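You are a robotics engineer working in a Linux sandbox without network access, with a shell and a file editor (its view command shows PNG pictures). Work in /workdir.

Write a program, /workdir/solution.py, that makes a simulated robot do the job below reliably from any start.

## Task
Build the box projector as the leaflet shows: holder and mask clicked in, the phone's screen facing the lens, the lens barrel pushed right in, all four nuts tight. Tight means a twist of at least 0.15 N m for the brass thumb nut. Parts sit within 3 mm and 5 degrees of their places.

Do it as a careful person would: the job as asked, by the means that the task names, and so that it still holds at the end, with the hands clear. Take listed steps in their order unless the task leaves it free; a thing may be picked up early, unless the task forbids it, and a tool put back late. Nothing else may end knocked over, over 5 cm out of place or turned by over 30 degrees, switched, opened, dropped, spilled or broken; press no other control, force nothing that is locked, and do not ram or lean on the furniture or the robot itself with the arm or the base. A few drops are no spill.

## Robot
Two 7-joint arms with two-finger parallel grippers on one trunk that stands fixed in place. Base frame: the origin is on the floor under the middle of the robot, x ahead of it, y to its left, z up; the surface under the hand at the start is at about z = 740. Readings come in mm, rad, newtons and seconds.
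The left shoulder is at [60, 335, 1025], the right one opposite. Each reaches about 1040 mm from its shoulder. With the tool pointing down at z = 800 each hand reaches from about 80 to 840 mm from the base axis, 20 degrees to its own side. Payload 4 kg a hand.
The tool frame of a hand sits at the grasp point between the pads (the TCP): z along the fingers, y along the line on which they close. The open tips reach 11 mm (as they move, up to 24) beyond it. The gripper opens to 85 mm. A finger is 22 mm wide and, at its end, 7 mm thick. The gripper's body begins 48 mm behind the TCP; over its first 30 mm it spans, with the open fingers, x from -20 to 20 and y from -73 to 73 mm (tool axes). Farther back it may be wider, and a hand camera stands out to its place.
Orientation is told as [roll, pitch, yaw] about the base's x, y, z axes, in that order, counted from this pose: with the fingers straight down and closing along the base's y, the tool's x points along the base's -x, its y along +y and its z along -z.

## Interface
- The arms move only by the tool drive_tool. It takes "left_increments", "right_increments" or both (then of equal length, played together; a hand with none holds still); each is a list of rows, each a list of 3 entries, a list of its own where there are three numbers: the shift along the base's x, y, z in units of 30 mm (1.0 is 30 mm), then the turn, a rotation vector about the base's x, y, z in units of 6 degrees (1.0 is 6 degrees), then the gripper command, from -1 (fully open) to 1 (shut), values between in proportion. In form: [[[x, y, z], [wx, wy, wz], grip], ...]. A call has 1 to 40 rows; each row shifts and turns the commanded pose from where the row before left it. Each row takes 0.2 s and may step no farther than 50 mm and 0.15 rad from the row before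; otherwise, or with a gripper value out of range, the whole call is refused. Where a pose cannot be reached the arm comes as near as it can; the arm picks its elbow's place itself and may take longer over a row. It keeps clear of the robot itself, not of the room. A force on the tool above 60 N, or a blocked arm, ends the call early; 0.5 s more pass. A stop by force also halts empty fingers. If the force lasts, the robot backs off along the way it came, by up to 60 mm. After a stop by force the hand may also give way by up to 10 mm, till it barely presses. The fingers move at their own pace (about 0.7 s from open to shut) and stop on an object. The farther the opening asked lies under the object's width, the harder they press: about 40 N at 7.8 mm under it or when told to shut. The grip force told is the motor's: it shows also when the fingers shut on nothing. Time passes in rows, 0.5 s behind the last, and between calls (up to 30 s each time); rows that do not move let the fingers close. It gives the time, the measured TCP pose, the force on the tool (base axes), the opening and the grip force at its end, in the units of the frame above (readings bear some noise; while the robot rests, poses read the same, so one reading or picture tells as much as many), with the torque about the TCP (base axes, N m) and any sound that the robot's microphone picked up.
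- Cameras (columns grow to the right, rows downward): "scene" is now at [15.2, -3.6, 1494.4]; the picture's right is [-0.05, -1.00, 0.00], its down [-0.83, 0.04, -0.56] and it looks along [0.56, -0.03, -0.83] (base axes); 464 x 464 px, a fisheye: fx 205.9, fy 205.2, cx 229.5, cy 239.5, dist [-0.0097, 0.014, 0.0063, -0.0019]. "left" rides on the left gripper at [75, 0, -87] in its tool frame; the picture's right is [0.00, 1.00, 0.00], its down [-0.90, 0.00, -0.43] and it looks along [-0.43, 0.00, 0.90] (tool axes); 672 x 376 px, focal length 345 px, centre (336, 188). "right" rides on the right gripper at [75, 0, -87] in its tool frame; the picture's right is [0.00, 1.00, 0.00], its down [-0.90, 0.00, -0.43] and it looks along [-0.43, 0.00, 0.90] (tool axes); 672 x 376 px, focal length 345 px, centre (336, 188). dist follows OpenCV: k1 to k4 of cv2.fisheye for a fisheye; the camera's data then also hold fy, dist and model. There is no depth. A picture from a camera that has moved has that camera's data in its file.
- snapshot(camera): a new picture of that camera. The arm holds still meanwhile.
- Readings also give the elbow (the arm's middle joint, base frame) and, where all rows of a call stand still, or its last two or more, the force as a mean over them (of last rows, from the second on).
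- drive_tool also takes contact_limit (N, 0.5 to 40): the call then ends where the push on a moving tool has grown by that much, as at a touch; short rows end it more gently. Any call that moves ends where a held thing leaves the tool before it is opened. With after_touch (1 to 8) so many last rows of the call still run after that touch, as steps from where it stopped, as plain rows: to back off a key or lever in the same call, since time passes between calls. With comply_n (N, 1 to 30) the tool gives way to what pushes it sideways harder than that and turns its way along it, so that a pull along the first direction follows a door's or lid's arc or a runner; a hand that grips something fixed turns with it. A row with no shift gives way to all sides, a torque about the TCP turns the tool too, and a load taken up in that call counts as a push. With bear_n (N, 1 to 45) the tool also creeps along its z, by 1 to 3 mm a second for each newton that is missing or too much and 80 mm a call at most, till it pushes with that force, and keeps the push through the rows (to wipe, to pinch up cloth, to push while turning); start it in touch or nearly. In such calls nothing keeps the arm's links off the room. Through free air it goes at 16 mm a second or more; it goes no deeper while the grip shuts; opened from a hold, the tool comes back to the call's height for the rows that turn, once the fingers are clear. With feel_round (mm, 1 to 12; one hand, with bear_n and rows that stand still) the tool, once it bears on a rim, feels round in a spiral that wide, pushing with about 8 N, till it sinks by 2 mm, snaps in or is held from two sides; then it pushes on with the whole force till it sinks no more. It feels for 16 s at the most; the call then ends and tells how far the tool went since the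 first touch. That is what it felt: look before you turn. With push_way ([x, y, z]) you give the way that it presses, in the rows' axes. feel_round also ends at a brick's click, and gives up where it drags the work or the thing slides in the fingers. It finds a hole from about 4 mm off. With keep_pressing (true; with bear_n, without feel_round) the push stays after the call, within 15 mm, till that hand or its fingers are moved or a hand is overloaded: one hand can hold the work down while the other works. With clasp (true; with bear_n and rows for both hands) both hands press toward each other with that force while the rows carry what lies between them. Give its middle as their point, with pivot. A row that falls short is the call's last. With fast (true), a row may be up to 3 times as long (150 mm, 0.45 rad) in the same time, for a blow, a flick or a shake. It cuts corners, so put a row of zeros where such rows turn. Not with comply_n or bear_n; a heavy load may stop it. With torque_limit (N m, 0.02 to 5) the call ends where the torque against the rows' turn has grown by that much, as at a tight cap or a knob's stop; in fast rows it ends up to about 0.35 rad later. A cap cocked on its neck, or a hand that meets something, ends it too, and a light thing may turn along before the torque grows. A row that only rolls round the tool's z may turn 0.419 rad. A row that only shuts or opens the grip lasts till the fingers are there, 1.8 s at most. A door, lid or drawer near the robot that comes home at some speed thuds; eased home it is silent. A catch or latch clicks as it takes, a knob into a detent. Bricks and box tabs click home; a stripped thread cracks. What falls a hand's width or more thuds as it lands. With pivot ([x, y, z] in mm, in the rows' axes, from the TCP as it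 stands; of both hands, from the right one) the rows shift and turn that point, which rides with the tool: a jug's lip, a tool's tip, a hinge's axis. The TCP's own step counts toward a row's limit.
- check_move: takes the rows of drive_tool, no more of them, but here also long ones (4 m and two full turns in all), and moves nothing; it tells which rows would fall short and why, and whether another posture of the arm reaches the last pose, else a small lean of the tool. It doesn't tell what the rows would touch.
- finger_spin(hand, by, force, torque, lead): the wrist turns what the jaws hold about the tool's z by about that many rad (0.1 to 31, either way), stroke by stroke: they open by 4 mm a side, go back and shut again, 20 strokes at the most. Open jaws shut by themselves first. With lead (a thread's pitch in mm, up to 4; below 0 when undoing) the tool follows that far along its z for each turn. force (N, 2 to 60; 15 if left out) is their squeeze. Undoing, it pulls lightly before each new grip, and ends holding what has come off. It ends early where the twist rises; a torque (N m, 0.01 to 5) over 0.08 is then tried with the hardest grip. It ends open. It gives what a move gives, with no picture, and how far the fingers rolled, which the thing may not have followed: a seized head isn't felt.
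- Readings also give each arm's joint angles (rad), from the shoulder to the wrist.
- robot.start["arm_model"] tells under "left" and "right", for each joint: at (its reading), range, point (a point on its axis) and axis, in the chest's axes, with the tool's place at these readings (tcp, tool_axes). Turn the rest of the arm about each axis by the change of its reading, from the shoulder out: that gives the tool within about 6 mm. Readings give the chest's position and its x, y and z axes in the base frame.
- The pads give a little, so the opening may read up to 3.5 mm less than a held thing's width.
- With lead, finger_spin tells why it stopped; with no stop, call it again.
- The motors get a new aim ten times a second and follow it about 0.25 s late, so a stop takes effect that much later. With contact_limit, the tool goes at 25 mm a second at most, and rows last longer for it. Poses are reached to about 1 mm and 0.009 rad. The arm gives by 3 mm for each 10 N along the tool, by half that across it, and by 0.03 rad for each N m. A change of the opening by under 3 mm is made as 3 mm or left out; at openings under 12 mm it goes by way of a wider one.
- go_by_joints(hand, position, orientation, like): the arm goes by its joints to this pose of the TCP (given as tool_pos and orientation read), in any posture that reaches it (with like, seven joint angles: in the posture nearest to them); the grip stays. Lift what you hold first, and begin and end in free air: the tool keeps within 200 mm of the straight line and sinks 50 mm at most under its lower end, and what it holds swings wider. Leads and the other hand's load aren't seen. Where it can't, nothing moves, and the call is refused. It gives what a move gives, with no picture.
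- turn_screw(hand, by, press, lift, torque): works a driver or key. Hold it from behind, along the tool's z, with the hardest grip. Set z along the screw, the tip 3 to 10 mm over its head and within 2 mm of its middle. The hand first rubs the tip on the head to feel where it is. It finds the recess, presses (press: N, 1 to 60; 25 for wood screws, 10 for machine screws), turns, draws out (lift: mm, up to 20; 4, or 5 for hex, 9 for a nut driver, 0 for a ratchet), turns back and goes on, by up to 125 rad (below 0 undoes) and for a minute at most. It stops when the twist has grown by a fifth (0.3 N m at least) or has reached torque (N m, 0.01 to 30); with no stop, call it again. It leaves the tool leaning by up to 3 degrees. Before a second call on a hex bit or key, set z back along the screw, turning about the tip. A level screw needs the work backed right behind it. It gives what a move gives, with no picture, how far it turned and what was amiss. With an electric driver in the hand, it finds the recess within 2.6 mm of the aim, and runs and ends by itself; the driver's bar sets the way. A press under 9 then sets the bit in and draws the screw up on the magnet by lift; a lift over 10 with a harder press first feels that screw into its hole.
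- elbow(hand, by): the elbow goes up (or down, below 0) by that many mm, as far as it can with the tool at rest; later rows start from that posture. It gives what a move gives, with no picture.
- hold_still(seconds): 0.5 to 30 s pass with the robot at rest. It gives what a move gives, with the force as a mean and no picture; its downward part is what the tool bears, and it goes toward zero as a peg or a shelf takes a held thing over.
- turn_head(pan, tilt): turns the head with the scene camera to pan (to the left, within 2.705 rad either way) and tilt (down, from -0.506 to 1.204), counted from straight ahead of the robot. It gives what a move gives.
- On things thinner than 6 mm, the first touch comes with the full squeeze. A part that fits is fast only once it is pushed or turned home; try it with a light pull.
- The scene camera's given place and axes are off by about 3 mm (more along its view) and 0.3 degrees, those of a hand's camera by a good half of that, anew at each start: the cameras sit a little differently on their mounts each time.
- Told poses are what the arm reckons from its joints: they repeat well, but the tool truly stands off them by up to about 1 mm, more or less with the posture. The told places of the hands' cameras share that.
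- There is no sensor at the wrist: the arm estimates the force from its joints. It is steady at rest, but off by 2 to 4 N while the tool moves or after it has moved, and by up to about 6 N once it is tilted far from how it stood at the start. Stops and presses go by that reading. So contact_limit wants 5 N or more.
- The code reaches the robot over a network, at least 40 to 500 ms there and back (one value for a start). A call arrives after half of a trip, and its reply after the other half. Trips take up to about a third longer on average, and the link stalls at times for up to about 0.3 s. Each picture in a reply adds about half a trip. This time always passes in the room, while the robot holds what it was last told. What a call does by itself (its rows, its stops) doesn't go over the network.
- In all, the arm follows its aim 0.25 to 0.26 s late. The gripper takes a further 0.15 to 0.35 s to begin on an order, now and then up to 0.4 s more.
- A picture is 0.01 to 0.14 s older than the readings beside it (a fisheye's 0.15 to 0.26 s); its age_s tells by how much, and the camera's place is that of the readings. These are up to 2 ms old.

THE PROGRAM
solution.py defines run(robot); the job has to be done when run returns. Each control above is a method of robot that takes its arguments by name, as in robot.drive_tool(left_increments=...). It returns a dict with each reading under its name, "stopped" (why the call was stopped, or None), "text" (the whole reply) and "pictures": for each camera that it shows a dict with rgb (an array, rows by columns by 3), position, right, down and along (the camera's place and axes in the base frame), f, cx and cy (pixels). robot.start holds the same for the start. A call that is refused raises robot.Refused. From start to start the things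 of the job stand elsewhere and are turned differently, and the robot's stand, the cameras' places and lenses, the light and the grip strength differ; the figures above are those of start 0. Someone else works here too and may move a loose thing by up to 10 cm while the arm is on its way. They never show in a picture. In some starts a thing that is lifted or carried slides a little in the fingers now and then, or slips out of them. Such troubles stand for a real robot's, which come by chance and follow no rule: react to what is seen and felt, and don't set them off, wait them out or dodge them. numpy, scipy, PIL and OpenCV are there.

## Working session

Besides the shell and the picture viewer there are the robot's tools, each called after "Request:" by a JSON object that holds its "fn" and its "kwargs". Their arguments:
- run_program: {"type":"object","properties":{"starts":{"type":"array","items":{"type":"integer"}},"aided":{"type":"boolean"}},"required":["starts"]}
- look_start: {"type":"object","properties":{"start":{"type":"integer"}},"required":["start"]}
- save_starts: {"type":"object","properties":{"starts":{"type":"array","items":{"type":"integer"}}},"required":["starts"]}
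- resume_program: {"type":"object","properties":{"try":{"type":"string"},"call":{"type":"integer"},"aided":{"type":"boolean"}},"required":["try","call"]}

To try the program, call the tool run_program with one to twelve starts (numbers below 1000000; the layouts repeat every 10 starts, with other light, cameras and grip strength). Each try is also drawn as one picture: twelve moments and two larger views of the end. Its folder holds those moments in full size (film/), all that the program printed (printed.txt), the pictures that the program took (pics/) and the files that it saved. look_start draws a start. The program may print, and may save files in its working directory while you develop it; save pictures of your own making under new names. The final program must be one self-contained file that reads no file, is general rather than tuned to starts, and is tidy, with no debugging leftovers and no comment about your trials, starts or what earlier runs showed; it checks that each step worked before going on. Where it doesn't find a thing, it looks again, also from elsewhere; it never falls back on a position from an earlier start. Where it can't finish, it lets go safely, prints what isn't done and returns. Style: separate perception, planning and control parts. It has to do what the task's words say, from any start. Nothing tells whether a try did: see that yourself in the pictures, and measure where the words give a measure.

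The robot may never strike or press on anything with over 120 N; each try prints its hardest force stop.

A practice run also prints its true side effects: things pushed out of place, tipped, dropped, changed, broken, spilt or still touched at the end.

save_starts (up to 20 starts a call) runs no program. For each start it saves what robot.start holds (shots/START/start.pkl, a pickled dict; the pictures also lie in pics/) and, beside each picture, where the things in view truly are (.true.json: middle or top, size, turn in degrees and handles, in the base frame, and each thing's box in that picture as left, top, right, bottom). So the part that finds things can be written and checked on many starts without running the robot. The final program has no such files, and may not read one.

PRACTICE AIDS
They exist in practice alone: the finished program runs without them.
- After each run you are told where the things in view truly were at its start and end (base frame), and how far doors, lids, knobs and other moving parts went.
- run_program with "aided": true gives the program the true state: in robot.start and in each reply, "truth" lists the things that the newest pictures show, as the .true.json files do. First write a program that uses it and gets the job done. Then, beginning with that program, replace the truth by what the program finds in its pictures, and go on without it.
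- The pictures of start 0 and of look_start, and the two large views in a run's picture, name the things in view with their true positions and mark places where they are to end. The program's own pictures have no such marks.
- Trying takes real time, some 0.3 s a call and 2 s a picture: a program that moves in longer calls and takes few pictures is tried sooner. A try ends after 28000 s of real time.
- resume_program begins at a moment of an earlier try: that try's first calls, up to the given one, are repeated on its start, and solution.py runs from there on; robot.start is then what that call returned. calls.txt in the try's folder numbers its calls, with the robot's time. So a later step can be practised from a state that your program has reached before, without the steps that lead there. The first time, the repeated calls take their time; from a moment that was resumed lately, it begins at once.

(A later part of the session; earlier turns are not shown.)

```bash
cd /workdir/dev; sed -n 1,330p s6_job.py
```

```text
@dataclass(eq=False)
class Part:
    """pushes: how often it has been put into its seat."""
    kind: Kind
    pose: np.ndarray
    seated: bool = False
    pushes: int = 0

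    @property
    def solid(self):
        return Solid(self.kind.shape.boxes, self.pose)


class Workplace:
    """The two arms, what they know of the table, and how they look it over.
    lost: parts as they were last known; refuted: those of them that a close look did not show."""

    BASE_HEIGHT = 761.0
    AREA = box((-595, 595), (-365, 215), 0)

    def __init__(self, robot):
        self.link = Link(robot)
        self.arms = self.left, self.right = [Arm(self.link, side) for side in ("left", "right")]
        self.base = Solid(BASE.boxes, np.eye(4))
        self.fixtures = [self.base, *fixtures()]
        self.parts, self.lost, self.refuted = [], [], []
        self.random = np.random.default_rng(0)

    def other(self, arm):
        return self.right if arm is self.left else self.left

    def solids(self, without=None, give=0.0):
        """All that is known to be on the table. give: how far loose parts may be brushed aside."""
        parts = [part for part in self.parts if part is not without]
        return self.fixtures + [Solid(part.kind.shape.boxes + give * (not part.seated) * np.array([[1], [-1]]), part.pose) for part in parts]

    def lose(self, part):
        if part in self.parts:
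            self.parts.remove(part)
            self.lost.append(part)

    def travel(self, arm, poses, load=(), without=None):
        """Through free air, high enough to pass over things that are not known yet."""
        unknown = Solid([box(3000, 3000, (TABLE_TOP, 75))], np.eye(4))
        arm.travel(poses, [arm.hand, *load], [*self.solids(without), unknown], self.other(arm))

    def rise(self, arm):
        """Takes an empty hand out to free air."""
        if arm.hand.corners(arm.tool)[:, 2].min() < SAFE_HEIGHT - 5:
            other = self.other(arm)
            way = empty_way(arm.joints, arm.tool, round(arm.opening), [*self.solids(), Solid(other.hand.boxes, other.tool)])[1]
            if not way:
                clear = shifted(arm.tool, -30 * arm.tool[:3, 2])
                way = [arm.tool, clear, shifted(clear, max(SAFE_HEIGHT - arm.hand.corners(clear)[:, 2].min(), 0) * Z)]
            arm.drive(way[1:], 12)

    def park(self, arm):
        """Takes the hand out to its own side, open."""
        aside = inverse(arm.joints.frame) @ pose_of((380, 560 if arm is self.left else -560, 1060), tool_axes(180, 0))
        if apart(arm.tool, aside)[0] > 10:
            self.rise(arm)
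            arm.open_wide()
            self.travel(arm, [aside])

    def make_room(self, arm):
        """Gets the arm ready to go anywhere. If it is in the other one's way, it is parked first."""
        self.rise(arm)
        try:
            self.park(self.other(arm))
        except Trouble:
            self.park(arm)
            self.park(self.other(arm))

    def watch(self, arm, carry, part):
        """Brings the free hand's camera to bear on the seat."""
        other = self.other(arm)
        for pose in lookouts(other.joints, arm.joints, carry, self.solids(part))[:6]:
            try:
                note("watch", pose[:3, 3], heading_of(pose[:3, 0]))  #DEV
                return self.travel(other, [pose])
            except Trouble:
                continue

    def tour(self, arm, poses):
        """Views from those of the poses that the arm can get to."""
        self.make_room(arm)
        arm.open_wide()
        views = []
        for pose in poses:
            try:
                self.travel(arm, [pose])
            except Trouble as trouble:
                note("view skipped", pose[:3, 3], trouble)  #DEV
                continue
            views.append(arm.look())
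        return views

    def base_sightings(self):
        for arm in self.arms:
            yield arm.look()
        for arm, x, y in ((self.left, 560, 100), (self.left, 420, 250), (self.right, 560, -150), (self.right, 420, -300)):
            self.park(self.other(arm))
            self.travel(arm, [viewpoint((x, y, self.BASE_HEIGHT), 430, 180, 0)])
            yield arm.look()

    def get_bearings(self):
        """Finds the base plate, and measures each arm and its camera against it. Returns the views taken."""
        sightings = (find_base(view, self.BASE_HEIGHT) for view in self.base_sightings())
        base = next((pose for pose in sightings if pose is not None), None)
        if base is None:
            raise Trouble("the base plate is not found")
        for arm in self.arms:
            arm.joints.frame = pose_of(base[:3, 3], turn(Z, heading_of(base[:3, 0])))
        taken = []
        for arm, flank in ((self.left, 0), (self.right, 180)):
            stations = ((300, 270, 0), (280, flank, 25), (290, 90, 45), (260, 90, 15), (300, 270, 15))
            views = self.tour(arm, [viewpoint(np.zeros(3), *station) for station in stations])
            arm.mount, plate = calibrate(views)
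            note("calibrated", arm.side, difference(arm.mount, arm.told_mount), difference(plate, np.eye(4)))  #DEV
            arm.joints.frame = arm.joints.frame @ plate
            for view in views:
                view.mount, view.tool = arm.mount, inverse(plate) @ view.tool
            arm.wood = wood_colour(views)
            for view in views:
                view.wood = arm.wood
            taken += views
        return taken

    def anchor(self, arm, view, screens):
        """Takes the arm's small errors in this posture, and any shift of the base plate, out of its frame."""
        screens = [solid for solid in screens if solid is not self.base]
        fit = refine(BASE, np.eye(4), [view], (1.5, 1.5, 0.7, 0.05, 0.05, 0.2), screens, spans=(5, 3, 2, 2))
        note("  anchor", arm.side, difference(fit.pose, np.eye(4)), "q %.2f" % fit.quality, fit.count)  #DEV
        if fit.quality > 0.5 and fit.count > 20:
            view.tool = inverse(fit.pose) @ view.tool
            arm.joints.frame = arm.joints.frame @ fit.pose

    def look_at_box(self, arm, part, hold=None):
        """Views of a part at the box from the working hand and from the waiting one, and what may hide it."""
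        other = self.other(arm)
        views = [arm.look(), other.look()]
        if hold is not None:
            part.pose = arm.tool @ inverse(hold)
        screens = self.solids(part)
        self.anchor(arm, views[0], [*screens, part.solid])
        self.anchor(other, views[1], [*screens, part.solid, Solid(arm.hand.boxes, arm.tool)])
        views[1].blocked.append(Solid(arm.hand.boxes, arm.tool))
        return views, screens

    def missing(self, kind):
        return kind.count - sum(part.kind is kind for part in self.parts)

    def rounds(self, near):
        """Ever wider rounds of views, each with the area to be searched."""
        def overhead(arm, places):
            return self.tour(arm, [viewpoint((x, y, 0), 350, 90, 25) for x, y in places])

        if near is not None:
            x, y = np.clip(near[:2], (-400, -200), (400, 60))
            arm = self.left if x < 0 else self.right
            views = overhead(arm, [(x - 90, y - 70), (x + 90, y - 70), (x + 90, y + 30), (x - 90, y + 30)])
            views += self.tour(arm, [viewpoint((x, y, 0), 320, 270, 0)])
            yield views, box(around(x, 480), (y - 240, min(y + 240, self.AREA[1, 1])), 0)
        views = overhead(self.right, [(150, 100), (350, 100), (350, -100), (150, -130)])
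        views += overhead(self.left, [(-120, 90), (-260, 60), (-400, 90), (-420, -130), (-270, -170), (-120, -130)])
        yield views, self.AREA
        views = overhead(self.left, [(0, -40), (0, -240), (-250, -260), (-500, -220), (-520, 0), (-330, -30)])
        views += overhead(self.right, [(250, -250), (480, -220), (500, 20), (250, 0)])
        yield views, self.AREA

    def check_racks(self, views):
        """Takes in those of the missing parts that stand in their racks."""
        free = [(kind, rack) for kind in KINDS for rack in kind.racks
                if self.missing(kind) and all(apart(part.pose, rack)[0] > 10 for part in self.parts)]
        for kind, rack in free:
            screens = self.solids() + [Solid(other.shape.boxes, pose) for other, pose in free if pose is not rack]
            fits = [keep_level(kind, pose, views, screens) for pose in (rack, turned(rack, turn(Z, 180)))]
            fit = max(fits, key=lambda fit: fit.quality + 0.1 * (fit is fits[0]))
            note("rack", kind.name, [round(f.quality, 2) for f in fits], fit.count, difference(fit.pose, rack))  #DEV
            if fit.quality > 0.6 and self.missing(kind):
                self.parts.append(Part(kind, fit.pose))

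    def look_for(self, kind, views, area):
        """Takes in the missing parts of a kind. What a close look has refuted twice is passed over."""
        phantoms = [part for part in self.refuted if sum(apart(part.pose, other.pose)[0] < 10 for other in self.refuted) > 1]
        things = [part.solid for part in self.parts + phantoms]
        hints = [part.pose for part in self.lost if part.kind is kind][-2:]
        poses = detect(kind, self.missing(kind), views, self.fixtures, things, area, hints, self.random)
        self.parts += [Part(kind, pose) for pose in poses]

    def take_inventory(self, views, area):
        """Strikes out loose parts that are no longer where they were, and looks for the missing ones."""
        for part in [part for part in self.parts if not part.seated]:
            fit = find_again(part.kind, part.pose, views, self.solids(part))
            if fit.count > 150 and fit.quality < 0.3:
                note("gone", part.kind.name, part.pose[:3, 3], fit.quality, fit.count)  #DEV
                self.lose(part)
        self.check_racks(views)
        for kind in KINDS:
            if self.missing(kind):
                self.look_for(kind, views, area)

    def survey(self, kinds, near=None, views=()):
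        """Looks for the missing parts of these kinds, first near a place if one is given."""
        views = list(views)
        for more, area in self.rounds(near):
            views += more
            self.take_inventory(views, area)
            if not any(map(self.missing, kinds)):
                return
        self.refuted.clear()


class Handling:
    """One part in one hand, from the grasp to the release."""

    TORQUE = 0.25
    TRIALS = np.array([(0, 0), (0, 0), (1.3, 0), (-1.3, 0), (0, 1.3), (0, -1.3), (1.5, 1.5), (-1.5, -1.5), (1.5, -1.5), (-1.5, 1.5)])

    def __init__(self, workplace, part, carry):
        self.workplace, self.part, self.kind = workplace, part, part.kind
        self.arm = next(arm for arm in workplace.arms if arm.joints is carry.arm)
        self.carry = carry
        self.grasp, self.pick, self.place, self.seat = carry.grasp, carry.pick, carry.place, carry.seat
        self.hold = carry.grasp.hold
        self.held = self.handed_over = self.sighted = False

    @property
    def pose(self):
        return self.arm.tool @ inverse(self.hold)

    @property
    def height(self):
        """How far the part is from home, along the way in."""
        return (self.pose - self.place.pose)[:3, 3] @ self.seat.way

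    def tool_at(self, height, offset=(0, 0)):
        way = self.seat.way
        return shifted(self.place.pose, height * way + offset[0] * np.cross(Y, way) + offset[1] * Y) @ self.hold

    def check_grip(self):
        if not self.arm.holds(self.grasp.width):
            raise Gone(f"the {self.kind.name} is not in the fingers")

    def shut(self):
        """A plate that is held by its edges gets half the squeeze."""
        self.arm.jaws(self.grasp.width - 4.5 if self.grasp.edgewise else 0)

    def take(self):
        """Looks at the part twice on the way down, unless the box hides it, and grasps it."""
        workplace, arm, part, pick = self.workplace, self.arm, self.part, self.pick
        workplace.make_room(arm)
        arm.jaws(pick.opening)
        workplace.travel(arm, pick.empty[::-1] + pick.laden[1:])
        tool, clear, _ = pick.empty
        planned, correction, views = part.pose, np.eye(4), []
        for share in (1.0, 0.4):
            if not arm.drive([correction @ shifted(tool, share * (clear - tool)[:3, 3])], 12, contact_limit=10):
                raise Trouble(f"the hand met something over the {self.kind.name}")
            views.append(arm.look())
            fit = find_again(self.kind, part.pose, views, workplace.solids(part))
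            note("approach", self.kind.name, difference(fit.pose, planned), "q %.2f" % fit.quality, fit.count, truth_error(self.kind, fit.pose, arm))  #DEV
            if fit.count <= 40:
                continue
            if fit.quality < (0.22 if self.kind.racked(fit.pose) else 0.4):
                workplace.lose(part)
                workplace.refuted.append(part)
                raise Trouble(f"the {self.kind.name} is no longer in its place")
            part.pose = self.kind.nearest_alike(fit.pose, planned)
            correction = part.pose @ inverse(planned)
            if max(apart(part.pose, planned)) > 8:
                raise Gone(f"the {self.kind.name} lies otherwise than it seemed")
        arm.aim = arm.told
        if not arm.feel(correction @ shifted(tool, 2.5 * self.grasp.edgewise * tool[:3, 2])):
            raise Trouble(f"the hand met something at the {self.kind.name}")
        self.shut()
        self.held = True
        self.check_grip()
        self.hold = inverse(correction @ pick.pose) @ arm.tool

    def take_over(self, giver):
        """Grasps the part while the other hand holds it out."""
        arm = self.arm
        arm.jaws(self.pick.opening)
        self.workplace.travel(arm, self.pick.empty[::-1])
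        giver.sight()
        tool = self.part.pose @ self.hold
        if arm.feel(shifted(tool, -70 * tool[:3, 2])) and arm.feel(tool):
            self.shut()
        if not arm.holds(self.grasp.width):
            arm.jaws(self.pick.opening)
            arm.drive([shifted(arm.tool, -70 * tool[:3, 2])], 12)
            raise Trouble(f"the {self.kind.name} could not be handed over")
        self.held = self.handed_over = True
        self.hold = inverse(self.part.pose) @ arm.tool

    def stays_in_seat(self):
        """Whether the part was grasped in its seat. If so, it is pushed home from there."""
        if not self.seat.holds(self.pose):
            return False
        self.place = self.carry.place = dataclasses.replace(self.pick, pose=self.kind.nearest_alike(self.seat.pose, self.pose))
        return True

    def lift(self):
        correction = self.arm.tool @ inverse(self.pick.laden[0])
        if not self.arm.drive([correction @ self.pick.laden[1]], 8, contact_limit=20):
            raise Trouble(f"the {self.kind.name} does not come free")
        self.arm.drive([correction @ self.pick.laden[2]])
        self.check_grip()

    def bring(self):
        """Carries the part to the free air over its seat."""
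        load = [Solid(self.kind.shape.boxes, inverse(self.hold))]
        self.workplace.travel(self.arm, self.place.laden[::-1] + self.place.empty[1:], load, self.part)
        self.part.pose = self.pose
        self.check_grip()

    def sight(self):
        """Measures how the part sits in the hand."""
        self.check_grip()
        self.hold = between_pads(self.hold, self.grasp.hold)
        views, screens = self.workplace.look_at_box(self.arm, self.part, self.hold)
        fit = find_in_hand(self.kind, self.pose, self.arm.tool, views, screens)
        note("sight", self.kind.name, "slid", difference(fit.pose, self.pose), "off", difference(fit.pose, self.place.pose), "q %.2f" % fit.quality, fit.count, truth_error(self.kind, fit.pose, self.arm))  #DEV
        if not self.sighted:
            self.check_way_round(fit, views, screens)
        if fit.quality < 0.35:
            raise Trouble(f"the {self.kind.name} is not seen in the hand")
```

```bash
cd /workdir/dev; sed -n 330,608p s6_job.py
```

```text
            raise Trouble(f"the {self.kind.name} is not seen in the hand")
        self.part.pose, self.hold, self.sighted = fit.pose, inverse(fit.pose) @ self.arm.tool, True

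    def check_way_round(self, fit, views, screens):
        fingers = Solid(finger_boxes(round(self.grasp.width)), self.arm.tool)
        pose = other_way_round(self.kind, self.pose, fit, fingers, views, screens)
        if pose is not None:
            flip = inverse(self.pose) @ pose
            self.hold, self.pick.pose = inverse(flip) @ self.hold, self.pick.pose @ flip
            raise Gone(f"the {self.kind.name} is another way round than it seemed")

    def in_line(self):
        change = difference(self.pose, self.place.pose)
        return np.linalg.norm(np.cross(change[:3], self.seat.way)) < 3.2 and np.linalg.norm(change[3:]) < 3

    def line_up(self, offset):
        """Brings the part just over the mouth of its seat."""
        for _ in range(4):
            self.sight()
            shift, angle = apart(self.arm.tool, self.tool_at(self.seat.depth + 5, offset))
            self.arm.aim = self.arm.told
            if shift < 3 and angle < 1:
                break
            self.arm.feel(self.tool_at(self.seat.depth + 5, offset), 10)
        in_hand = inverse(self.hold)
        if self.seat.thread and (abs(in_hand[0, 3]) > 2.2 or abs(in_hand[0, 2]) > 0.1):
            raise Gone("the nut sits askew in the fingers")
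        self.arm.move(self.tool_at(self.seat.depth + 2, offset), step=5)

    def slide(self, height, offset, limit, step):
        self.arm.feel(self.tool_at(height, offset), limit, step)
        note("  slide to", height, "at", difference(self.pose, self.place.pose), "F", self.arm.read("contact_force"))  #DEV
        self.check_grip()
        return self.height < height + 2.2

    def enter(self, offset):
        """Slides the part in for as long as it should go freely."""
        seat = self.seat
        if seat.depth - seat.snap - seat.thread < 5:
            return True
        if not self.slide(seat.depth - 5, offset, 10, 1.5):
            return False
        if seat.depth < 20:
            return True
        self.sight()
        return self.in_line() and self.height < seat.depth - 2 and self.slide(7, offset, 10, 5)

    def push_home(self, offset):
        """Pushes with the seat's force, and again harder if the part stands proud or has not clicked."""
        seat, link = self.seat, self.workplace.link
        for force, slack in ((seat.force, 1.6), (1.3 * seat.force, 2.4)):
            self.slide(seat.thread - 3 - 0.6 * force, offset, force, 1.5)
            if seat.pocket and self.height < 7:
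                self.arm.feel_round(-seat.way, force)
                note("  felt round", difference(self.pose, self.place.pose))  #DEV
            if seat.snap and link.clicked:
                return True
            self.sight()
            if not self.in_line() or self.height > seat.depth - 1 + seat.thread:
                break
            if not seat.snap and self.height < seat.thread + slack:
                return True
        return False

    def draw_out(self, clearance):
        if not self.arm.feel(shifted(self.arm.tool, max(self.seat.depth + clearance - self.height, 4) * self.seat.way), 15):
            raise Trouble(f"the {self.kind.name} is stuck")

    def insert(self):
        """Puts the part in; if it does not go, draws it out and tries a little to one side."""
        if self.seat.thread and self.height < self.seat.thread + 1.5:
            return
        for trial, offset in enumerate(self.TRIALS):
            if trial > 0 or self.height > self.seat.depth + 4:
                self.line_up(offset)
            if (self.height < self.seat.depth - 5 or self.enter(offset)) and self.push_home(offset):
                return
            note("RETRY")  #DEV
            self.draw_out(7)
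        raise Trouble(f"the {self.kind.name} does not go in")

    def set_down(self):
        self.arm.feel(self.tool_at(10), 10)
        self.arm.feel(self.tool_at(-8), 6, 1.5)
        self.check_grip()
        if self.height > 4:
            raise Trouble(f"the {self.kind.name} met something on its way down")

    def tighten(self):
        """Spins a nut until it is seen to be down and has withstood the torque twice."""
        arm, proofs = self.arm, 0
        self.held = False
        for _ in range(9):
            if dev_ladder(self): return  #DEV
            tight = arm.spin(self.TORQUE)
            views, screens = self.workplace.look_at_box(arm, self.part)
            fit = locate(self.kind.shape, self.part.pose, views, (1, 1, 3, 0.5, 0.5, 0.1), screens, reach=4)
            change = difference(fit.pose, self.place.pose)
            note("spun", tight, change, "q %.2f" % fit.quality, "tool", arm.tool[:3, 3], truth_error(self.kind, fit.pose, arm))  #DEV
            if fit.quality < 0.35 or np.linalg.norm(change[:2]) > 3.5:
                self.workplace.lose(self.part)
                raise Gone("the nut is off its rod")
            self.part.pose = shifted(self.place.pose, np.clip(change[2], 0, self.seat.thread) * Z)
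            proofs += tight and change[2] < 2
            if proofs == 2:
                return
            upright = tool_axes(heading_of(-arm.tool[:3, 0]), 0)
            arm.aim = arm.told
            arm.move(pose_of((self.part.pose @ self.grasp.hold)[:3, 3] - Z, upright), step=5)
        if proofs == 0:
            raise Trouble("the nut does not get tight")

    def release(self):
        """Opens, and draws the hand back to where it can see the part."""
        arm = self.arm
        if self.held:
            self.part.pose = self.pose
            arm.jaws(self.place.opening)
            self.held = False
        tool, clear, _ = self.place.empty
        arm.move(shifted(arm.tool, (clear - tool)[:3, 3]), step=12)

    def is_home(self):
        """Whether the part is seen in its seat. Each further push home makes up for some doubt in the pictures."""
        views, screens = self.workplace.look_at_box(self.arm, self.part)
        fit = find_seated(self.kind, self.place.pose, views, screens)
        shift, angle = apart(fit.pose, self.place.pose)
        note("HOME", self.kind.name, difference(fit.pose, self.place.pose), "q %.2f" % fit.quality, fit.count, truth_error(self.kind, self.place.pose, self.arm))  #DEV
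        doubt = min(self.part.pushes, 2)
        home = fit.quality > 0.4 - 0.07 * doubt and shift < 2.8 + 0.7 * doubt and angle < 4.5 + doubt
        home = home or bool(DEV.get('aided') and self.seat.thread)  #DEV
        self.part.pose = self.place.pose if home else fit.pose
        self.part.pushes += 1
        return home

    def put_back(self):
        """After a trouble: returns a part that is still in the hand to where it was taken from."""
        arm, seat = self.arm, self.seat
        if apart(self.pose, self.pick.pose)[0] > 10:
            if seat is not None and seat.height_of(self.pose) < seat.depth + 10:
                self.draw_out(14)
            lowest = apply(self.pose, self.kind.shape.corners)[:, 2].min()
            arm.feel(shifted(arm.tool, max(SAFE_HEIGHT - lowest, 0) * Z), 20)
            self.place, self.seat = self.pick, Seat(self.kind, self.pick.pose)
            self.workplace.park(self.workplace.other(arm))
            self.bring()
            self.set_down()
        self.place = self.pick
        self.release()

    def let_go(self):
        """Opens the hand; a part that is still in it is first lowered onto what lies below."""
        arm = self.arm
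        if arm.holds(self.grasp.width):
            arm.feel(shifted(arm.tool, (TABLE_TOP - self.pose[2, 3]) * Z), 6, 3)
        self.part.pose, self.held = self.pose, False
        arm.jaws(min(max(self.pick.opening, arm.opening + 8), FULL_OPENING))
        self.workplace.lose(self.part)


class Builder:
    """Goes through the leaflet, and deals with what goes wrong."""

    ATTEMPTS = 12

    def __init__(self, robot):
        self.workplace = Workplace(robot)
        self.left_to_do = list(LEAFLET)
        self.handling = None

    def choose(self, seat):
        """A loose part for the seat, and the first carry on its way there."""
        workplace = self.workplace
        arms = [arm.joints for arm in workplace.arms]
        dev_choose(workplace, seat)  #DEV
        loose = [part for part in workplace.parts if part.kind is seat.kind and not part.seated]
        for give, plan in itertools.product((0, 5), (best_carry, plan_regrasp, plan_handover, plan_clearing)):
            options = [(part, plan(arms, part.pose, seat, workplace.solids(part, give))) for part in loose]
            options = [option for option in options if option[1] is not None]
            if options:
                return min(options, key=lambda option: option[1].cost)
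        for part in loose:
            workplace.lose(part)
        raise Trouble(f"no way to bring a {seat.kind.name} to its place" if loose else f"no {seat.kind.name} is found")

    def fetch(self, part, carry, seat):
        """Takes the part, hands it over if need be, and brings it over the place where it is to be left."""
        first = self.handling = Handling(self.workplace, part, carry)
        note("CARRY", seat.kind.name, first.arm.side, part.pose[:3, 3], "->", first.place.pose[:3, 3], "cost %.1f" % carry.cost, carry.grasp.width, "onward" if carry.onward else "")  #DEV
        first.take()
        if carry.seat is seat and first.stays_in_seat():
            return
        first.lift()
        dev_drop(self, "lift")  #DEV
        first.bring()
        dev_drop(self, "hover")  #DEV
        if carry.onward is not None:
            second = Handling(self.workplace, part, carry.onward)
            second.take_over(first)
            self.handling = second
            first.release()
            self.workplace.park(first.arm)
            second.bring()

    def leave(self, seat):
        """Puts the fetched part into its seat, or down at a stop on the way there. True if it is home."""
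        handling, part = self.handling, self.handling.part
        if handling.seat is not seat:
            handling.set_down()
            handling.release()
            part.pose = laid_flat(part.kind.shape, part.pose)
            return False
        self.workplace.watch(handling.arm, handling.carry, part)
        if seat.way @ Z < 0.5 and seat.height_of(handling.pose) > seat.depth:
            handling.arm.feel(handling.place.laden[1], 10)
        handling.insert()
        if seat.thread:
            handling.tighten()
        handling.release()
        part.seated = handling.is_home()
        return part.seated

    def recover(self, trouble):
        """Frees the hand safely."""
        handling, arm = self.handling, self.handling.arm
        arm.wait()
        arm.aim = arm.told
        holding = handling.held and arm.holds(handling.grasp.width)
        if not isinstance(trouble, Gone) and holding == handling.held:
            arm.joints.shunned.append((handling.place if holding else handling.pick).empty[0])
        if holding and not handling.handed_over:
            with contextlib.suppress(Trouble):
                handling.put_back()
        if handling.held:
            handling.let_go()
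        self.workplace.rise(arm)

    def fill(self, seat):
        near, self.workplace.link.clicked = None, False
        for _ in range(self.ATTEMPTS):
            self.handling = None
            try:
                if self.workplace.missing(seat.kind):
                    self.workplace.survey([seat.kind], near)
                self.fetch(*self.choose(seat), seat)
                if self.leave(seat):
                    return
            except Trouble as trouble:
                note("TROUBLE", trouble)  #DEV
                print(f"Trying again: {trouble}.")
                near = self.handling and self.handling.part.pose[:3, 3]
                if self.handling:
                    self.recover(trouble)
        raise Trouble(f"the {seat.kind.name} could not be fitted")

    def build(self):
        self.workplace.survey(KINDS, views=self.workplace.get_bearings())
        while self.left_to_do:
            self.fill(self.left_to_do[0])
            self.left_to_do.pop(0)

    def clear_hands(self):
        for arm in self.workplace.arms:
            try:
                self.workplace.make_room(self.workplace.other(arm))
            except Trouble as trouble:
                print(f"The {arm.side} hand stays where it is: {trouble}.")


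def run(robot):
    dev_start(robot)  #DEV
    builder = Builder(robot)
    try:
        builder.build()
        print("The projector is built.")
    except Trouble as trouble:
        print(f"Stopped: {trouble}. Not done: {', '.join(seat.kind.name for seat in builder.left_to_do)}.")
    builder.clear_hands()
    note("END real", time.time() - DEV["t0"])  #DEV
```

```bash
cd /workdir/dev; cat s4_planning.py
```

```text
# ======================================================================================
# Planning (in the frame of the base plate)
# ======================================================================================

SAFE_HEIGHT = 114.0
LEAST_GAP = 1.2
ARMS_APART = 110.0


class Kinematics:
    """An arm's joints. frame: the pose of the base plate as this arm reckons it; shunned: tool poses that have failed."""

    EASY = np.array([-0.4, 0.55, -1.0, 1.45, 0.45, 1.45, 0.0])
    ELBOWS = (-1.0, -0.6, -1.4, -0.2, 0.3)
    WRIST = 309.6
    LONGEST = 733.0

    def __init__(self, model, chest, tool):
        self.frame = np.eye(4)
        self.shunned = []
        self.zero, self.limits, self.tool = np.array(model["at"]), np.array(model["range"]), tool
        self.points = apply(chest, model["point"])
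        self.axes = unit(np.array(model["axis"]) @ chest[:3, :3].T)
        self.twists = np.zeros((7, 4, 4))
        self.twists[:, :3, :3] = np.cross(np.eye(3), self.axes[:, None])
        self.twists[:, :3, 3] = np.cross(self.points, self.axes)

    @property
    def shoulder(self):
        return apply(inverse(self.frame), self.points[1])

    def links(self, angles):
        change = (angles - self.zero)[..., None, None]
        turns = np.eye(4) + np.sin(change) * self.twists + (1 - np.cos(change)) * (self.twists @ self.twists)
        return np.stack(list(itertools.accumulate(turns.swapaxes(0, 1), np.matmul, initial=np.tile(inverse(self.frame), (len(angles), 1, 1)))), 1)

    def forward(self, angles):
        return self.links(np.atleast_2d(angles))[:, -1] @ self.tool

    def skeleton(self, angles):
        """Points along the upper arm and the forearm, for all the postures."""
        links = self.links(np.atleast_2d(angles))
        shoulder, elbow, wrist = (links[:, k, :3] @ np.r_[self.points[k], 1] for k in (1, 3, 5))
        return np.r_[np.linspace(shoulder, elbow, 9), np.linspace(elbow, wrist, 8)].reshape(-1, 3)

    def solve(self, poses, seeds):
        """Joint angles for the poses, with the third joint as in the seeds; NaN where there are none."""
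        angles = seeds.copy()
        marks = np.array([[0, 0, 0, 1], [0, 0, -self.WRIST, 1]]).T
        wanted, free = (poses @ marks)[:, :3].swapaxes(1, 2), [0, 1, 3, 4, 5]
        for _ in range(30):
            links = self.links(angles)
            now = (links[:, -1] @ self.tool @ marks)[:, :3].swapaxes(1, 2)
            error = (wanted - now).reshape(-1, 6, 1)
            if np.abs(error).max() < 0.05:
                break
            axes = (links[:, :7, :3, :3] @ self.axes[..., None])[:, free][..., 0]
            points = ((links[:, :7, :3, :3] @ self.points[..., None])[..., 0] + links[:, :7, :3, 3])[:, free]
            slopes = np.cross(axes[:, :, None], now[:, None] - points[:, :, None]).reshape(-1, 5, 6)
            step = np.linalg.solve(slopes @ slopes.swapaxes(1, 2) + 60 * np.eye(5), slopes @ error)[..., 0]
            angles[:, free] += step / np.maximum(np.abs(step).max(1, keepdims=True) / 0.4, 1)
            angles[:, 3] = np.maximum(angles[:, 3], 0.05)
        rest = (self.forward(angles).swapaxes(1, 2) @ poses)[:, :2, 0]
        angles[:, 6] += np.arctan2(rest[:, 1], rest[:, 0]) * np.sign(self.axes[6] @ self.tool[:3, 2])
        angles = (angles + np.pi) % (2 * np.pi) - np.pi
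        angles[np.abs(error).max((1, 2)) > 0.5] = np.nan
        return angles

    def strain(self, angles):
        """How awkward each posture is; infinite at a joint's end."""
        room = np.minimum(angles - self.limits[:, 0], self.limits[:, 1] - angles)
        strain = (np.maximum(0.4 - room, 0) ** 2).sum(-1) / 0.15 ** 2 + 0.15 * ((angles - self.EASY) ** 2).sum(-1)
        return np.where(room.min(-1) > 0.08, strain, np.inf)

    def posture(self, poses):
        """The strain and the joint angles of the easiest way to pass through all the poses without a flip."""
        seeds = np.tile(self.EASY, (len(self.ELBOWS), len(poses), 1))
        seeds[..., 2] = np.array(self.ELBOWS)[:, None]
        angles = self.solve(np.tile(poses, (len(seeds), 1, 1)), seeds.reshape(-1, 7)).reshape(seeds.shape)
        strain = np.where(np.ptp(angles, axis=1).max(1) < 1.6, self.strain(angles).max(1), np.inf)
        return strain.min(), angles[strain.argmin()]

    def span(self, poses):
        """From the shoulder to the wrist."""
        return np.linalg.norm(poses[..., :3, 3] - self.WRIST * poses[..., :3, 2] - self.shoulder, axis=-1)

    def rough_cost(self, poses, tilt_limit):
        """A quick judgement of tool poses: upright, camera on top and well within reach is best."""
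        tilt = np.degrees(np.arccos(np.clip(-poses[..., 2, 2], -1, 1)))
        span = self.span(poses)
        cost = (tilt / 25) ** 2 + 2 * np.maximum(-poses[..., 2, 0], 0) + (np.maximum(span - 660, 0) / 35) ** 2
        for failed in self.shunned:
            near = np.linalg.norm(poses[..., :3, 3] - failed[:3, 3], axis=-1) < 40
            cost = cost + 6 * near * ((poses[..., :3, :3] * failed[:3, :3]).sum((-1, -2)) > 2.9)
        return np.where((tilt <= tilt_limit) & (span < self.LONGEST) & (span > 290), cost, np.inf)


@dataclass(eq=False)
class Grasp:
    """hold: the tool's pose in the part's frame."""
    hold: np.ndarray
    width: float
    cost: float
    edgewise: bool


@functools.cache
def grasps_of(kind):
    grasps = []
    for grip in kind.grips:
        closing = np.eye(3)[grip.axis]
        first = -Z if grip.axis != 2 else X
        for sign, angle, bite in itertools.product((1, -1), np.arange(0, 360, 7.5), grip.bites):
            fingers = turn(closing, angle) @ first
            axes = np.column_stack([np.cross(sign * closing, fingers), sign * closing, fingers])
            hold = pose_of(grip.point + fingers * (bite - tip_reach(grip.width)), axes)
            if hand_solid(round(grip.width) + 4).gap(Solid(kind.shape.boxes, np.eye(4)), hold[None]) > 1.5:
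                grasps.append(Grasp(hold, grip.width, grip.cost + 0.3 * (max(grip.bites) - bite), grip.edgewise))
    return grasps


@functools.cache
def hand_solid(opening):
    return Solid(hand_boxes(opening), np.eye(4))


def crowding(solids, poses, obstacles, least=LEAST_GAP):
    """The cost of carrying solids through tool poses close to the obstacles; infinite if they would touch."""
    cost = 0.0
    for obstacle in obstacles:
        gap = min(solid.gap(obstacle, poses, 9.0) for solid in solids)
        if gap < least:
            return np.inf
        cost += ((9.0 - gap) / 4) ** 2
    return cost


def way_out(arm, tool, steps, hand, load, obstacles):
    """The cost and poses of a way to free air. It begins with one of the steps, on which the load may rub."""
    inward = unit((arm.shoulder - tool[:3, 3]) * (1, 1, 0))
    for rank, step in enumerate(steps):
        clear = shifted(tool, step)
        cost = rank + crowding([hand], along([tool, clear]), obstacles) if arm.span(clear) < arm.LONGEST else np.inf
        rise = max(SAFE_HEIGHT - min(solid.corners(clear)[:, 2].min() for solid in (hand, *load)), 0)
        for back in (0, 20, 50, 100) if cost < np.inf else ():
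            top = shifted(clear, rise * Z + back * inward)
            if arm.span(top) < max(arm.span(clear), arm.LONGEST - 15):
                more = crowding([hand, *load], along([clear, top], 12), obstacles)
                if more < np.inf:
                    return cost + 0.3 * more + back / 50, [tool, clear, top]
    return np.inf, []


def empty_way(arm, tool, opening, obstacles):
    fingers = tool[:3, 2]
    return way_out(arm, tool, (-70 * fingers, 45 * Z - 25 * fingers, 70 * Z, -35 * fingers), hand_solid(opening), [], obstacles)


@dataclass
class Station:
    """Where a hand takes or leaves a part, with its ways from there to free air, empty and laden."""
    cost: float
    pose: np.ndarray = None
    opening: float = 0.0
    empty: list = None
    laden: list = None


def station(arm, kind, grasp, pose, steps, margins, obstacles):
    tool = pose @ grasp.hold
    shut = hand_solid(round(grasp.width))
    if crowding([shut], tool[None], obstacles) == np.inf:
        return Station(np.inf)
    best = Station(np.inf)
    for margin in margins:
        opening = min(round(grasp.width + margin), FULL_OPENING)
        cost, way = empty_way(arm, tool, opening, [*obstacles, Solid(kind.shape.boxes, pose)])
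        if cost < best.cost:
            best = Station(cost, pose, opening, way)
    if best.cost < np.inf:
        cost, best.laden = way_out(arm, tool, steps, shut, [Solid(kind.shape.boxes, inverse(grasp.hold))], obstacles)
        best.cost += cost
    if best.cost < np.inf:
        best.cost += arm.posture(np.array(best.empty + best.laden[1:]))[0]
    return best


@dataclass
class Carry:
    """One pick and place. It ends in a seat, or in the air, where the other hand takes over with its onward carry."""
    cost: float
    arm: Kinematics
    grasp: Grasp
    pick: Station
    place: Station
    seat: Seat = None
    onward: "Carry" = None


class Stations:
    """The poses in which a part could be taken or left, judged for each grasp only when asked for."""

    def __init__(self, arm, kind, poses, extra, steps, tilt, margins, obstacles):
        self.grasps = grasps_of(kind)
        self.judge = lambda g, k: station(arm, kind, self.grasps[g], poses[k], steps, margins, obstacles)
        holds = np.array([grasp.hold for grasp in self.grasps])
        self.rough = arm.rough_cost(poses[None] @ holds[:, None], tilt) + extra

    def best(self, g, limit, tries=8):
        best = Station(np.inf)
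        for rank, k in enumerate(np.argsort(self.rough[g])):
            if self.rough[g, k] >= min(best.cost, limit) or rank >= tries and best.cost < limit:
                break
            found = self.judge(g, k)
            found.cost += self.rough[g, k]
            best = min(best, found, key=lambda s: s.cost)
        return best

    def cheapest(self, count, limit=60.0):
        """So many grasps that work, each with its best station."""
        order = np.argsort([grasp.cost + rough.min() for grasp, rough in zip(self.grasps, self.rough)])
        options = ((self.grasps[g], self.best(g, limit)) for g in order)
        return list(itertools.islice((option for option in options if option[1].cost < limit), count))


def pick_stations(arm, kind, pose, obstacles):
    """At a cost, the closing jaws may lean a part toward the arm, which brings it within reach."""
    across = np.cross(Z, arm.shoulder - pose[:3, 3]) @ pose[:3, :3]
    hinge = pose[:3, np.abs(across).argmax()] * np.sign(across[np.abs(across).argmax()])
    if kind.racked(pose):
        foot = np.r_[pose[:2, 3], apply(pose, kind.shape.corners)[:, 2].min()]
        leaned = {0: pose, 3: turned(pose, turn(hinge, 2), foot)}
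    else:
        leaned = {0: pose, 6: turned(pose, turn(hinge, 5)), 14: turned(pose, turn(hinge, 10))}
    poses = np.vstack([kind.alike(pose) for pose in leaned.values()])
    extra = np.repeat(list(leaned), len(kind.symmetries))
    return Stations(arm, kind, poses, extra, freeing_steps(kind, pose), 75, (24, 16, 10), obstacles)


def place_stations(arm, seat, obstacles):
    poses = seat.kind.alike(seat.pose)
    return Stations(arm, seat.kind, poses, 0.0, [(seat.depth + 14) * seat.way], seat.tilt, (16, 10), obstacles)


def best_carry(arms, pose, seat, obstacles, limit=60.0, good=1.5):
    """The cheapest way for one of the arms to bring a part from its pose to the seat, or None."""
    kind = seat.kind
    grasps = grasps_of(kind)
    own = np.array([grasp.cost for grasp in grasps])
    options = []
    for arm in arms:
        picks, places = pick_stations(arm, kind, pose, obstacles), place_stations(arm, seat, obstacles)
        bounds = own + picks.rough.min(1) + places.rough.min(1)
        options += [(bounds[g], g, arm, picks, places) for g in np.nonzero(bounds < limit)[0]]
    best, left = None, 12
    for bound, g, arm, picks, places in sorted(options, key=lambda option: option[0]):
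        if bound + good * (best is not None) >= limit or left == 0:
            break
        left -= best is not None
        pick = picks.best(g, limit - own[g] - places.rough[g].min())
        place = places.best(g, limit - own[g] - pick.cost)
        if own[g] + pick.cost + place.cost < limit:
            limit = own[g] + pick.cost + place.cost
            best = Carry(limit, arm, grasps[g], pick, place, seat)
    return best


def resting_seats(kind, rest, obstacles):
    """Free spots on the table in front of the base plate, where both arms reach."""
    lowest = (corners_of(kind.shape.boxes) @ rest.T)[:, 2].min()
    radius = np.linalg.norm(corners_of(kind.shape.boxes) @ rest.T * (1, 1, 0), axis=1).max()
    room = Solid([box(2 * radius + 70, 2 * radius + 70, (TABLE_TOP + 4, 100))], np.eye(4))
    spots = [(x, -145 - radius - back, 0) for back in (0, 60) for x in (0, -90, 90, -180, 180)]
    spots = [spot for spot in spots if all(room.gap(o, pose_of(spot)[None]) > 0 for o in obstacles)]
    return [Seat(kind, pose_of((*spot[:2], TABLE_TOP - lowest), turn(Z, yaw) @ rest)) for spot in spots[:2] for yaw in (0, 90, 45, 135)]


def plan_regrasp(arms, pose, seat, obstacles, rests=None):
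    """The first of the carries that lead to the seat by way of new grasps on the table, or None."""
    rests = seat.kind.rests if rests is None else rests
    for rank, rest in enumerate(rests):
        for stop in resting_seats(seat.kind, rest, obstacles):
            first = best_carry(arms, pose, stop, obstacles)
            if first and (best_carry(arms, stop.pose, seat, obstacles) or plan_regrasp(arms, stop.pose, seat, obstacles, rests[:rank])):
                return first
    return None


def plan_clearing(arms, pose, seat, obstacles):
    """A carry that only brings the part out onto the free table, where more grasps are possible; or None."""
    stops = resting_seats(seat.kind, laid_flat(seat.kind.shape, pose)[:3, :3], obstacles)
    return next(filter(None, (best_carry(arms, pose, stop, obstacles) for stop in stops)), None)


def in_the_air(grasp, pose):
    """The station at which a hand gives or takes a part in free air. It comes from the side, where its camera sees a plate's face."""
    tool = pose @ grasp.hold
    clear = shifted(tool, -70 * tool[:3, 2])
    beside = shifted(clear, math.copysign(60, tool[2, 1]) * tool[:3, 1] - 20 * tool[:3, 2])
    return Station(0.0, pose, min(round(grasp.width + 24), FULL_OPENING), [tool, clear, beside], [tool] * 3)


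def meeting(kind, giver, given, taker, taken):
    """The stations of both hands for a handover between these grasps, in front of the base plate; or None."""
    def clash(pose, count):
        stations = [in_the_air(grasp, pose) for grasp in (given, taken)]
        return any(crowding([hand_solid(moving.opening)], along(moving.empty[:count]), [Solid(hand_boxes(still.opening), still.empty[0])], 7) == np.inf
                   for still, moving in (stations, stations[::-1]))

    if clash(np.eye(4), 2):
        return None
    line = (taken.hold - given.hold) @ (0, 0, -Kinematics.WRIST, 1)
    onto = Rotation.align_vectors([taker.shoulder - giver.shoulder], [line[:3]])[0].as_matrix()
    spot = np.r_[(taker.shoulder + giver.shoulder)[0] / 2, -150, SAFE_HEIGHT + max(np.linalg.norm(kind.shape.corners, axis=1).max(), 100)]
    poses = np.array([pose_of(spot, turn(Z, yaw) @ turn(X, roll) @ onto) for yaw in (0, -30, 30) for roll in range(0, 360, 15)])
    costs = giver.rough_cost(poses @ given.hold, 100) + taker.rough_cost(poses @ taken.hold, 100)
    for pose in poses[np.argsort(costs)[:min(8, np.isfinite(costs).sum())]]:
        stations = [in_the_air(grasp, pose) for grasp in (given, taken)]
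        if all(arm.posture(np.array(station.empty))[0] < 8 for arm, station in zip((giver, taker), stations)) and not clash(pose, 3):
            return stations
    return None


def plan_handover(arms, pose, seat, obstacles):
    """A carry for one arm from the pose to the other hand, with that hand's onward carry to the seat; or None."""
    kind, options = seat.kind, []
    for giver, taker in itertools.permutations(arms):
        picks = pick_stations(giver, kind, pose, obstacles).cheapest(16)
        places = place_stations(taker, seat, obstacles).cheapest(30) if picks else []
        options += [(given.cost + pick.cost + taken.cost + place.cost, giver, given, pick, taker, taken, place)
                    for given, pick in picks for taken, place in places]
    for cost, giver, given, pick, taker, taken, place in sorted(options, key=lambda option: option[0]):
        for same in kind.alike(np.eye(4)):
            turned_grasp = dataclasses.replace(taken, hold=same @ taken.hold)
            stations = meeting(kind, giver, given, taker, turned_grasp)
            if stations is not None:
                place = dataclasses.replace(place, pose=place.pose @ inverse(same))
                return Carry(cost, giver, given, pick, stations[0], onward=Carry(cost, taker, turned_grasp, stations[1], place, seat))
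    return None


def joint_route(arm, start, end, solids, obstacles, other_skeleton):
    """Postures to go through, from start to end, such that the solids on the tool and the two arms keep clear."""
    least = min(ARMS_APART, cdist(arm.skeleton(start), other_skeleton).min() - 5)

    def drawn_back(share, up, inward):
        angles = start + share * (end - start)
        pose = arm.forward(angles)[0]
        shift = up * Z + inward * unit((arm.shoulder - pose[:3, 3]) * (1, 1, 0))
        return arm.solve(shifted(pose, shift)[None], angles[None])[0]

    def passable(a, b):
        postures = np.linspace(a, b, 5 + int(np.abs(b - a).max() / 0.05))
        poses = arm.forward(postures)
        places = poses[:, :3, 3]
        bow = np.linalg.norm(places - np.linspace(places[0], places[-1], len(places)), axis=1).max()
        return (bow < 160 and places[:, 2].min() > places[[0, -1], 2].min() - 35
                and crowding(solids, poses, obstacles, 8.9) < np.inf and cdist(arm.skeleton(postures), other_skeleton).min() > least)

    detours = ((0, 0), (50, 0), (100, 0), (30, 90), (160, 0), (100, 100), (50, 180))
    for shares, detour in [((), ()), *itertools.product(((0.5,), (0.25, 0.75), (0,), (1,), (0, 0.5, 1)), detours)]:
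        stops = [start, *(drawn_back(share, *detour) for share in shares), end]
        if np.isfinite(stops).all() and all(passable(a, b) for a, b in zip(stops, stops[1:])):
            return stops[1:]
    raise Trouble("no free way for the arm")


def viewpoint(target, distance, heading, tilt):
    """The tool pose from which the camera looks at the target; it stands out from the hand toward the heading."""
    axes = tool_axes(heading + 180, tilt)
    return pose_of(target - axes @ (CAMERA_AT + distance * CAMERA_ALONG), axes)


def sight_of(shape, pose, eye, screens):
    """How well an eye tells shifts of the shape: the information that its edges give, as a 3 x 3 matrix."""
    edges = shape.edges_from(apply(inverse(pose), eye))
    points = apply(pose, edges[:, :3])
    seen = ~np.any([solid.hides(points, eye) for solid in (Solid(shape.boxes, pose), *screens)], axis=0)
    rays = points[seen] - eye
    normals = np.cross(edges[seen, 3:6] @ pose[:3, :3].T, unit(rays))
    weights = np.linalg.norm(normals, axis=1) ** 2 / (1 + seen.sum() / 100)
    return (normals.T * weights * (300 / np.linalg.norm(rays, axis=1)) ** 2) @ normals


def lookouts(arm, worker, carry, obstacles):
    """Poses for the free hand, the best first: they show what the working hand's camera cannot tell."""
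    shape, place, hand = carry.seat.kind.shape, carry.place, hand_solid(FULL_OPENING)
    busy = hand_solid(place.opening)
    swept = [*along(place.empty[::-1]), *along(place.laden)]
    if carry.seat.thread:
        swept += [turned(place.laden[0], turn(Z, angle)) for angle in range(0, 360, 15)]
    skeleton = worker.skeleton(worker.posture(np.array(place.empty + place.laden[1:]))[1])
    moments = []
    for working in place.laden[:2]:
        pose = working @ inverse(carry.grasp.hold)
        own = sight_of(shape, pose, apply(working, CAMERA_AT), [Solid(finger_boxes(round(carry.grasp.width)), working), *obstacles])
        moments.append((pose, 0.05 * own + 0.5 * np.eye(3), [Solid(busy.boxes, working), *obstacles]))
    rated = []
    for distance, heading in itertools.product((320, 380), range(0, 360, 15)):
        tool = viewpoint(np.r_[place.pose[:2, 3] / 2, 70], distance, heading, -38)
        if arm.span(tool) > arm.LONGEST - 15 or crowding([hand], tool[None], obstacles, 8.9) == np.inf:
            continue
        strain, angles = arm.posture(tool[None])
        if strain == np.inf or cdist(arm.skeleton(angles), skeleton).min() < ARMS_APART + 25:
            continue
        if busy.gap(Solid(hand.boxes, tool), np.array(swept), 30.0) < 30:
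            continue
        doubt = sum(np.trace(np.linalg.inv(own + sight_of(shape, pose, apply(tool, CAMERA_AT), screens))) for pose, own, screens in moments)
        rated.append((doubt * (1 + strain / 16), tool))
    return [tool for _, tool in sorted(rated, key=lambda rating: rating[0])]


def heading_of(direction):
    return math.degrees(math.atan2(direction[1], direction[0]))
```

```bash
cd /workdir/dev; cat s5_control.py
```

```text
# ======================================================================================
# Control
# ======================================================================================

class Link:
    """The robot's calls and its latest readings. clicked: a tab was heard to click home, and not to pop out since."""

    def __init__(self, robot):
        self.robot = robot
        self.readings = robot.start
        self.clicked = False

    def call(self, name, **arguments):
        try:
            reply = getattr(self.robot, name)(**arguments)
        except self.robot.Refused as refusal:
            raise Trouble(f"{name} was refused: {refusal}") from None
        if "left_tool_pos" in reply:
            self.readings = reply
        for sound in re.findall(r"snap|click|pop", " ".join(re.findall(r"heard:.*", reply["text"]))):
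            self.clicked = sound != "pop"
        log_call(name, arguments, reply)  #DEV
        return reply


class Arm:
    """One arm, moved in the frame of the base plate."""

    def __init__(self, link, side):
        self.link, self.side = link, side
        start = link.readings
        chest = pose_of(start["chest position"], np.transpose(start["chest axes"]))
        self.joints = Kinematics(start["arm_model"][side], chest, self.told)
        self.joints.side = side  #DEV
        self.mount = pose_of(CAMERA_AT, self.told[:3, :3].T @ camera_axes(start["pictures"][side]))
        self.told_mount = self.mount  #DEV
        self.wood = USUAL_WOOD
        self.at_rest = True
        self.take_stock()

    def take_stock(self):
        """Further moves count from where the hand and its fingers are."""
        self.aim = self.told
        self.grip = 1.0 if self.read("grasp_force") > 5 else 1 - 2 * min(self.opening / FULL_OPENING, 1)

    def read(self, name):
        return self.link.readings[f"{self.side}_{name}"]

    @property
    def told(self):
        return pose_of(self.read("tool_pos"), Rotation.from_euler("xyz", self.read("orientation")).as_matrix() @ TOOL_DOWN)

    @property
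    def tool(self):
        return inverse(self.joints.frame) @ self.told

    @property
    def angles(self):
        return np.array(self.read("joint angles"))

    @property
    def opening(self):
        return self.read("opening")

    @property
    def hand(self):
        return hand_solid(round(self.opening))

    def holds(self, width):
        return max(width - 4.5, width / 2) < self.opening < width + 3

    def look(self):
        if not self.at_rest:
            self.wait()
        picture = self.link.call("snapshot", camera=self.side)["pictures"][self.side]
        view = View(picture, self.tool, self.mount, self.opening, self.wood)
        log_view(self, view)  #DEV
        return view

    def drive(self, poses, step=25.0, angle=5.0, rest=0, **options):
        """Goes through the poses on straight lines, then rests for some rows. False if it was stopped."""
        aims = list(along([self.aim, *(self.joints.frame @ pose for pose in poses)], step, angle))
        aims += aims[-1:] * rest
        changes = [difference(b, a) for a, b in zip(aims, aims[1:])]
        rows = [[(change[:3] / 30).tolist(), (change[3:] / 6).tolist(), float(self.grip)] for change in changes]
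        self.at_rest = False
        for first in range(0, len(rows), 40):
            reply = self.link.call("drive_tool", **{f"{self.side}_increments": rows[first:first + 40]}, **options)
            if reply["stopped"] or "out of reach" in reply["text"]:
                self.aim = self.told
                return False
        self.aim = aims[-1]
        return True

    def move(self, *poses, step=25.0, rest=0):
        if not self.drive(poses, step, rest=rest) and apart(self.tool, poses[-1])[0] > 4:
            raise Trouble("the arm did not get there")

    def feel(self, pose, limit=8.0, step=5.0):
        """Goes to the pose unless it meets something on the way. True if it got there."""
        return self.drive([pose], step, contact_limit=limit)

    def feel_round(self, way, force):
        """Presses along the way and feels round in a small spiral, until the load has sunk or is held."""
        self.drive([], rest=2, bear_n=force, feel_round=3, push_way=(self.joints.frame[:3, :3] @ way).tolist())
        self.aim = self.told

    def jaws(self, opening):
        self.grip = 1 - 2 * opening / FULL_OPENING
        self.drive([], rest=1)

    def open_wide(self):
        if self.opening < FULL_OPENING - 3:
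            self.jaws(FULL_OPENING)

    def spin(self, torque):
        """Screws on with the fingers. True if the nut withstood the torque, or most of it."""
        self.at_rest = False
        reply = self.link.call("finger_spin", hand=self.side, by=31, force=15, torque=torque, lead=1.0)
        self.aim, self.grip = self.told, 1 - 2 * self.opening / FULL_OPENING
        reason = reply["stopped"] or ""
        slipped = re.search(r"too hard.* ([\d.]+) N m", reason)
        if reason and not slipped and "torque asked for" not in reason:
            raise Trouble(f"the nut cannot be turned: {reason}")
        return bool(reason) and (not slipped or float(slipped[1]) > 0.7 * torque)

    def wait(self, seconds=0.9):
        self.link.call("hold_still", seconds=seconds)
        self.at_rest = True

    def go_by_joints(self, angles, pose=None, halvings=2):
        """Where the robot refuses the move, it is made in halves, and at last by rows along the same path."""
        pose = self.joints.forward(angles)[0] if pose is None else pose
        told = self.joints.frame @ pose
        orientation = Rotation.from_matrix(told[:3, :3] @ TOOL_DOWN).as_euler("xyz")
        self.at_rest = False
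        try:
            reply = self.link.call("go_by_joints", hand=self.side, position=told[:3, 3].tolist(),
                                   orientation=orientation.tolist(), like=angles.tolist())
        except Trouble as trouble:
            note("REFUSED", trouble, self.angles, angles)  #DEV
            if halvings == 0:
                return self.move(*self.joints.forward(np.linspace(self.angles, angles, 8))[1:-1], pose)
            self.go_by_joints((self.angles + angles) / 2, None, halvings - 1)
            return self.go_by_joints(angles, pose, halvings - 1)
        self.aim = told
        if reply["stopped"] or apart(self.told, told)[0] > 4:
            self.aim = self.told
            raise Trouble(f"the arm was stopped on its way: {reply['stopped']}")

    def travel(self, poses, solids, obstacles, other):
        """Goes through free air to the first of the poses, in a posture that suits them all."""
        strain, angles = self.joints.posture(np.array(poses))
        if strain == np.inf:
            raise Trouble("out of reach")
        obstacles = [*obstacles, Solid(other.hand.boxes, other.tool)]
        *stops, last = joint_route(self.joints, self.angles, angles[0], solids, obstacles, other.joints.skeleton(other.angles))
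        for stop in stops:
            self.go_by_joints(stop)
        self.go_by_joints(last, poses[0])
```

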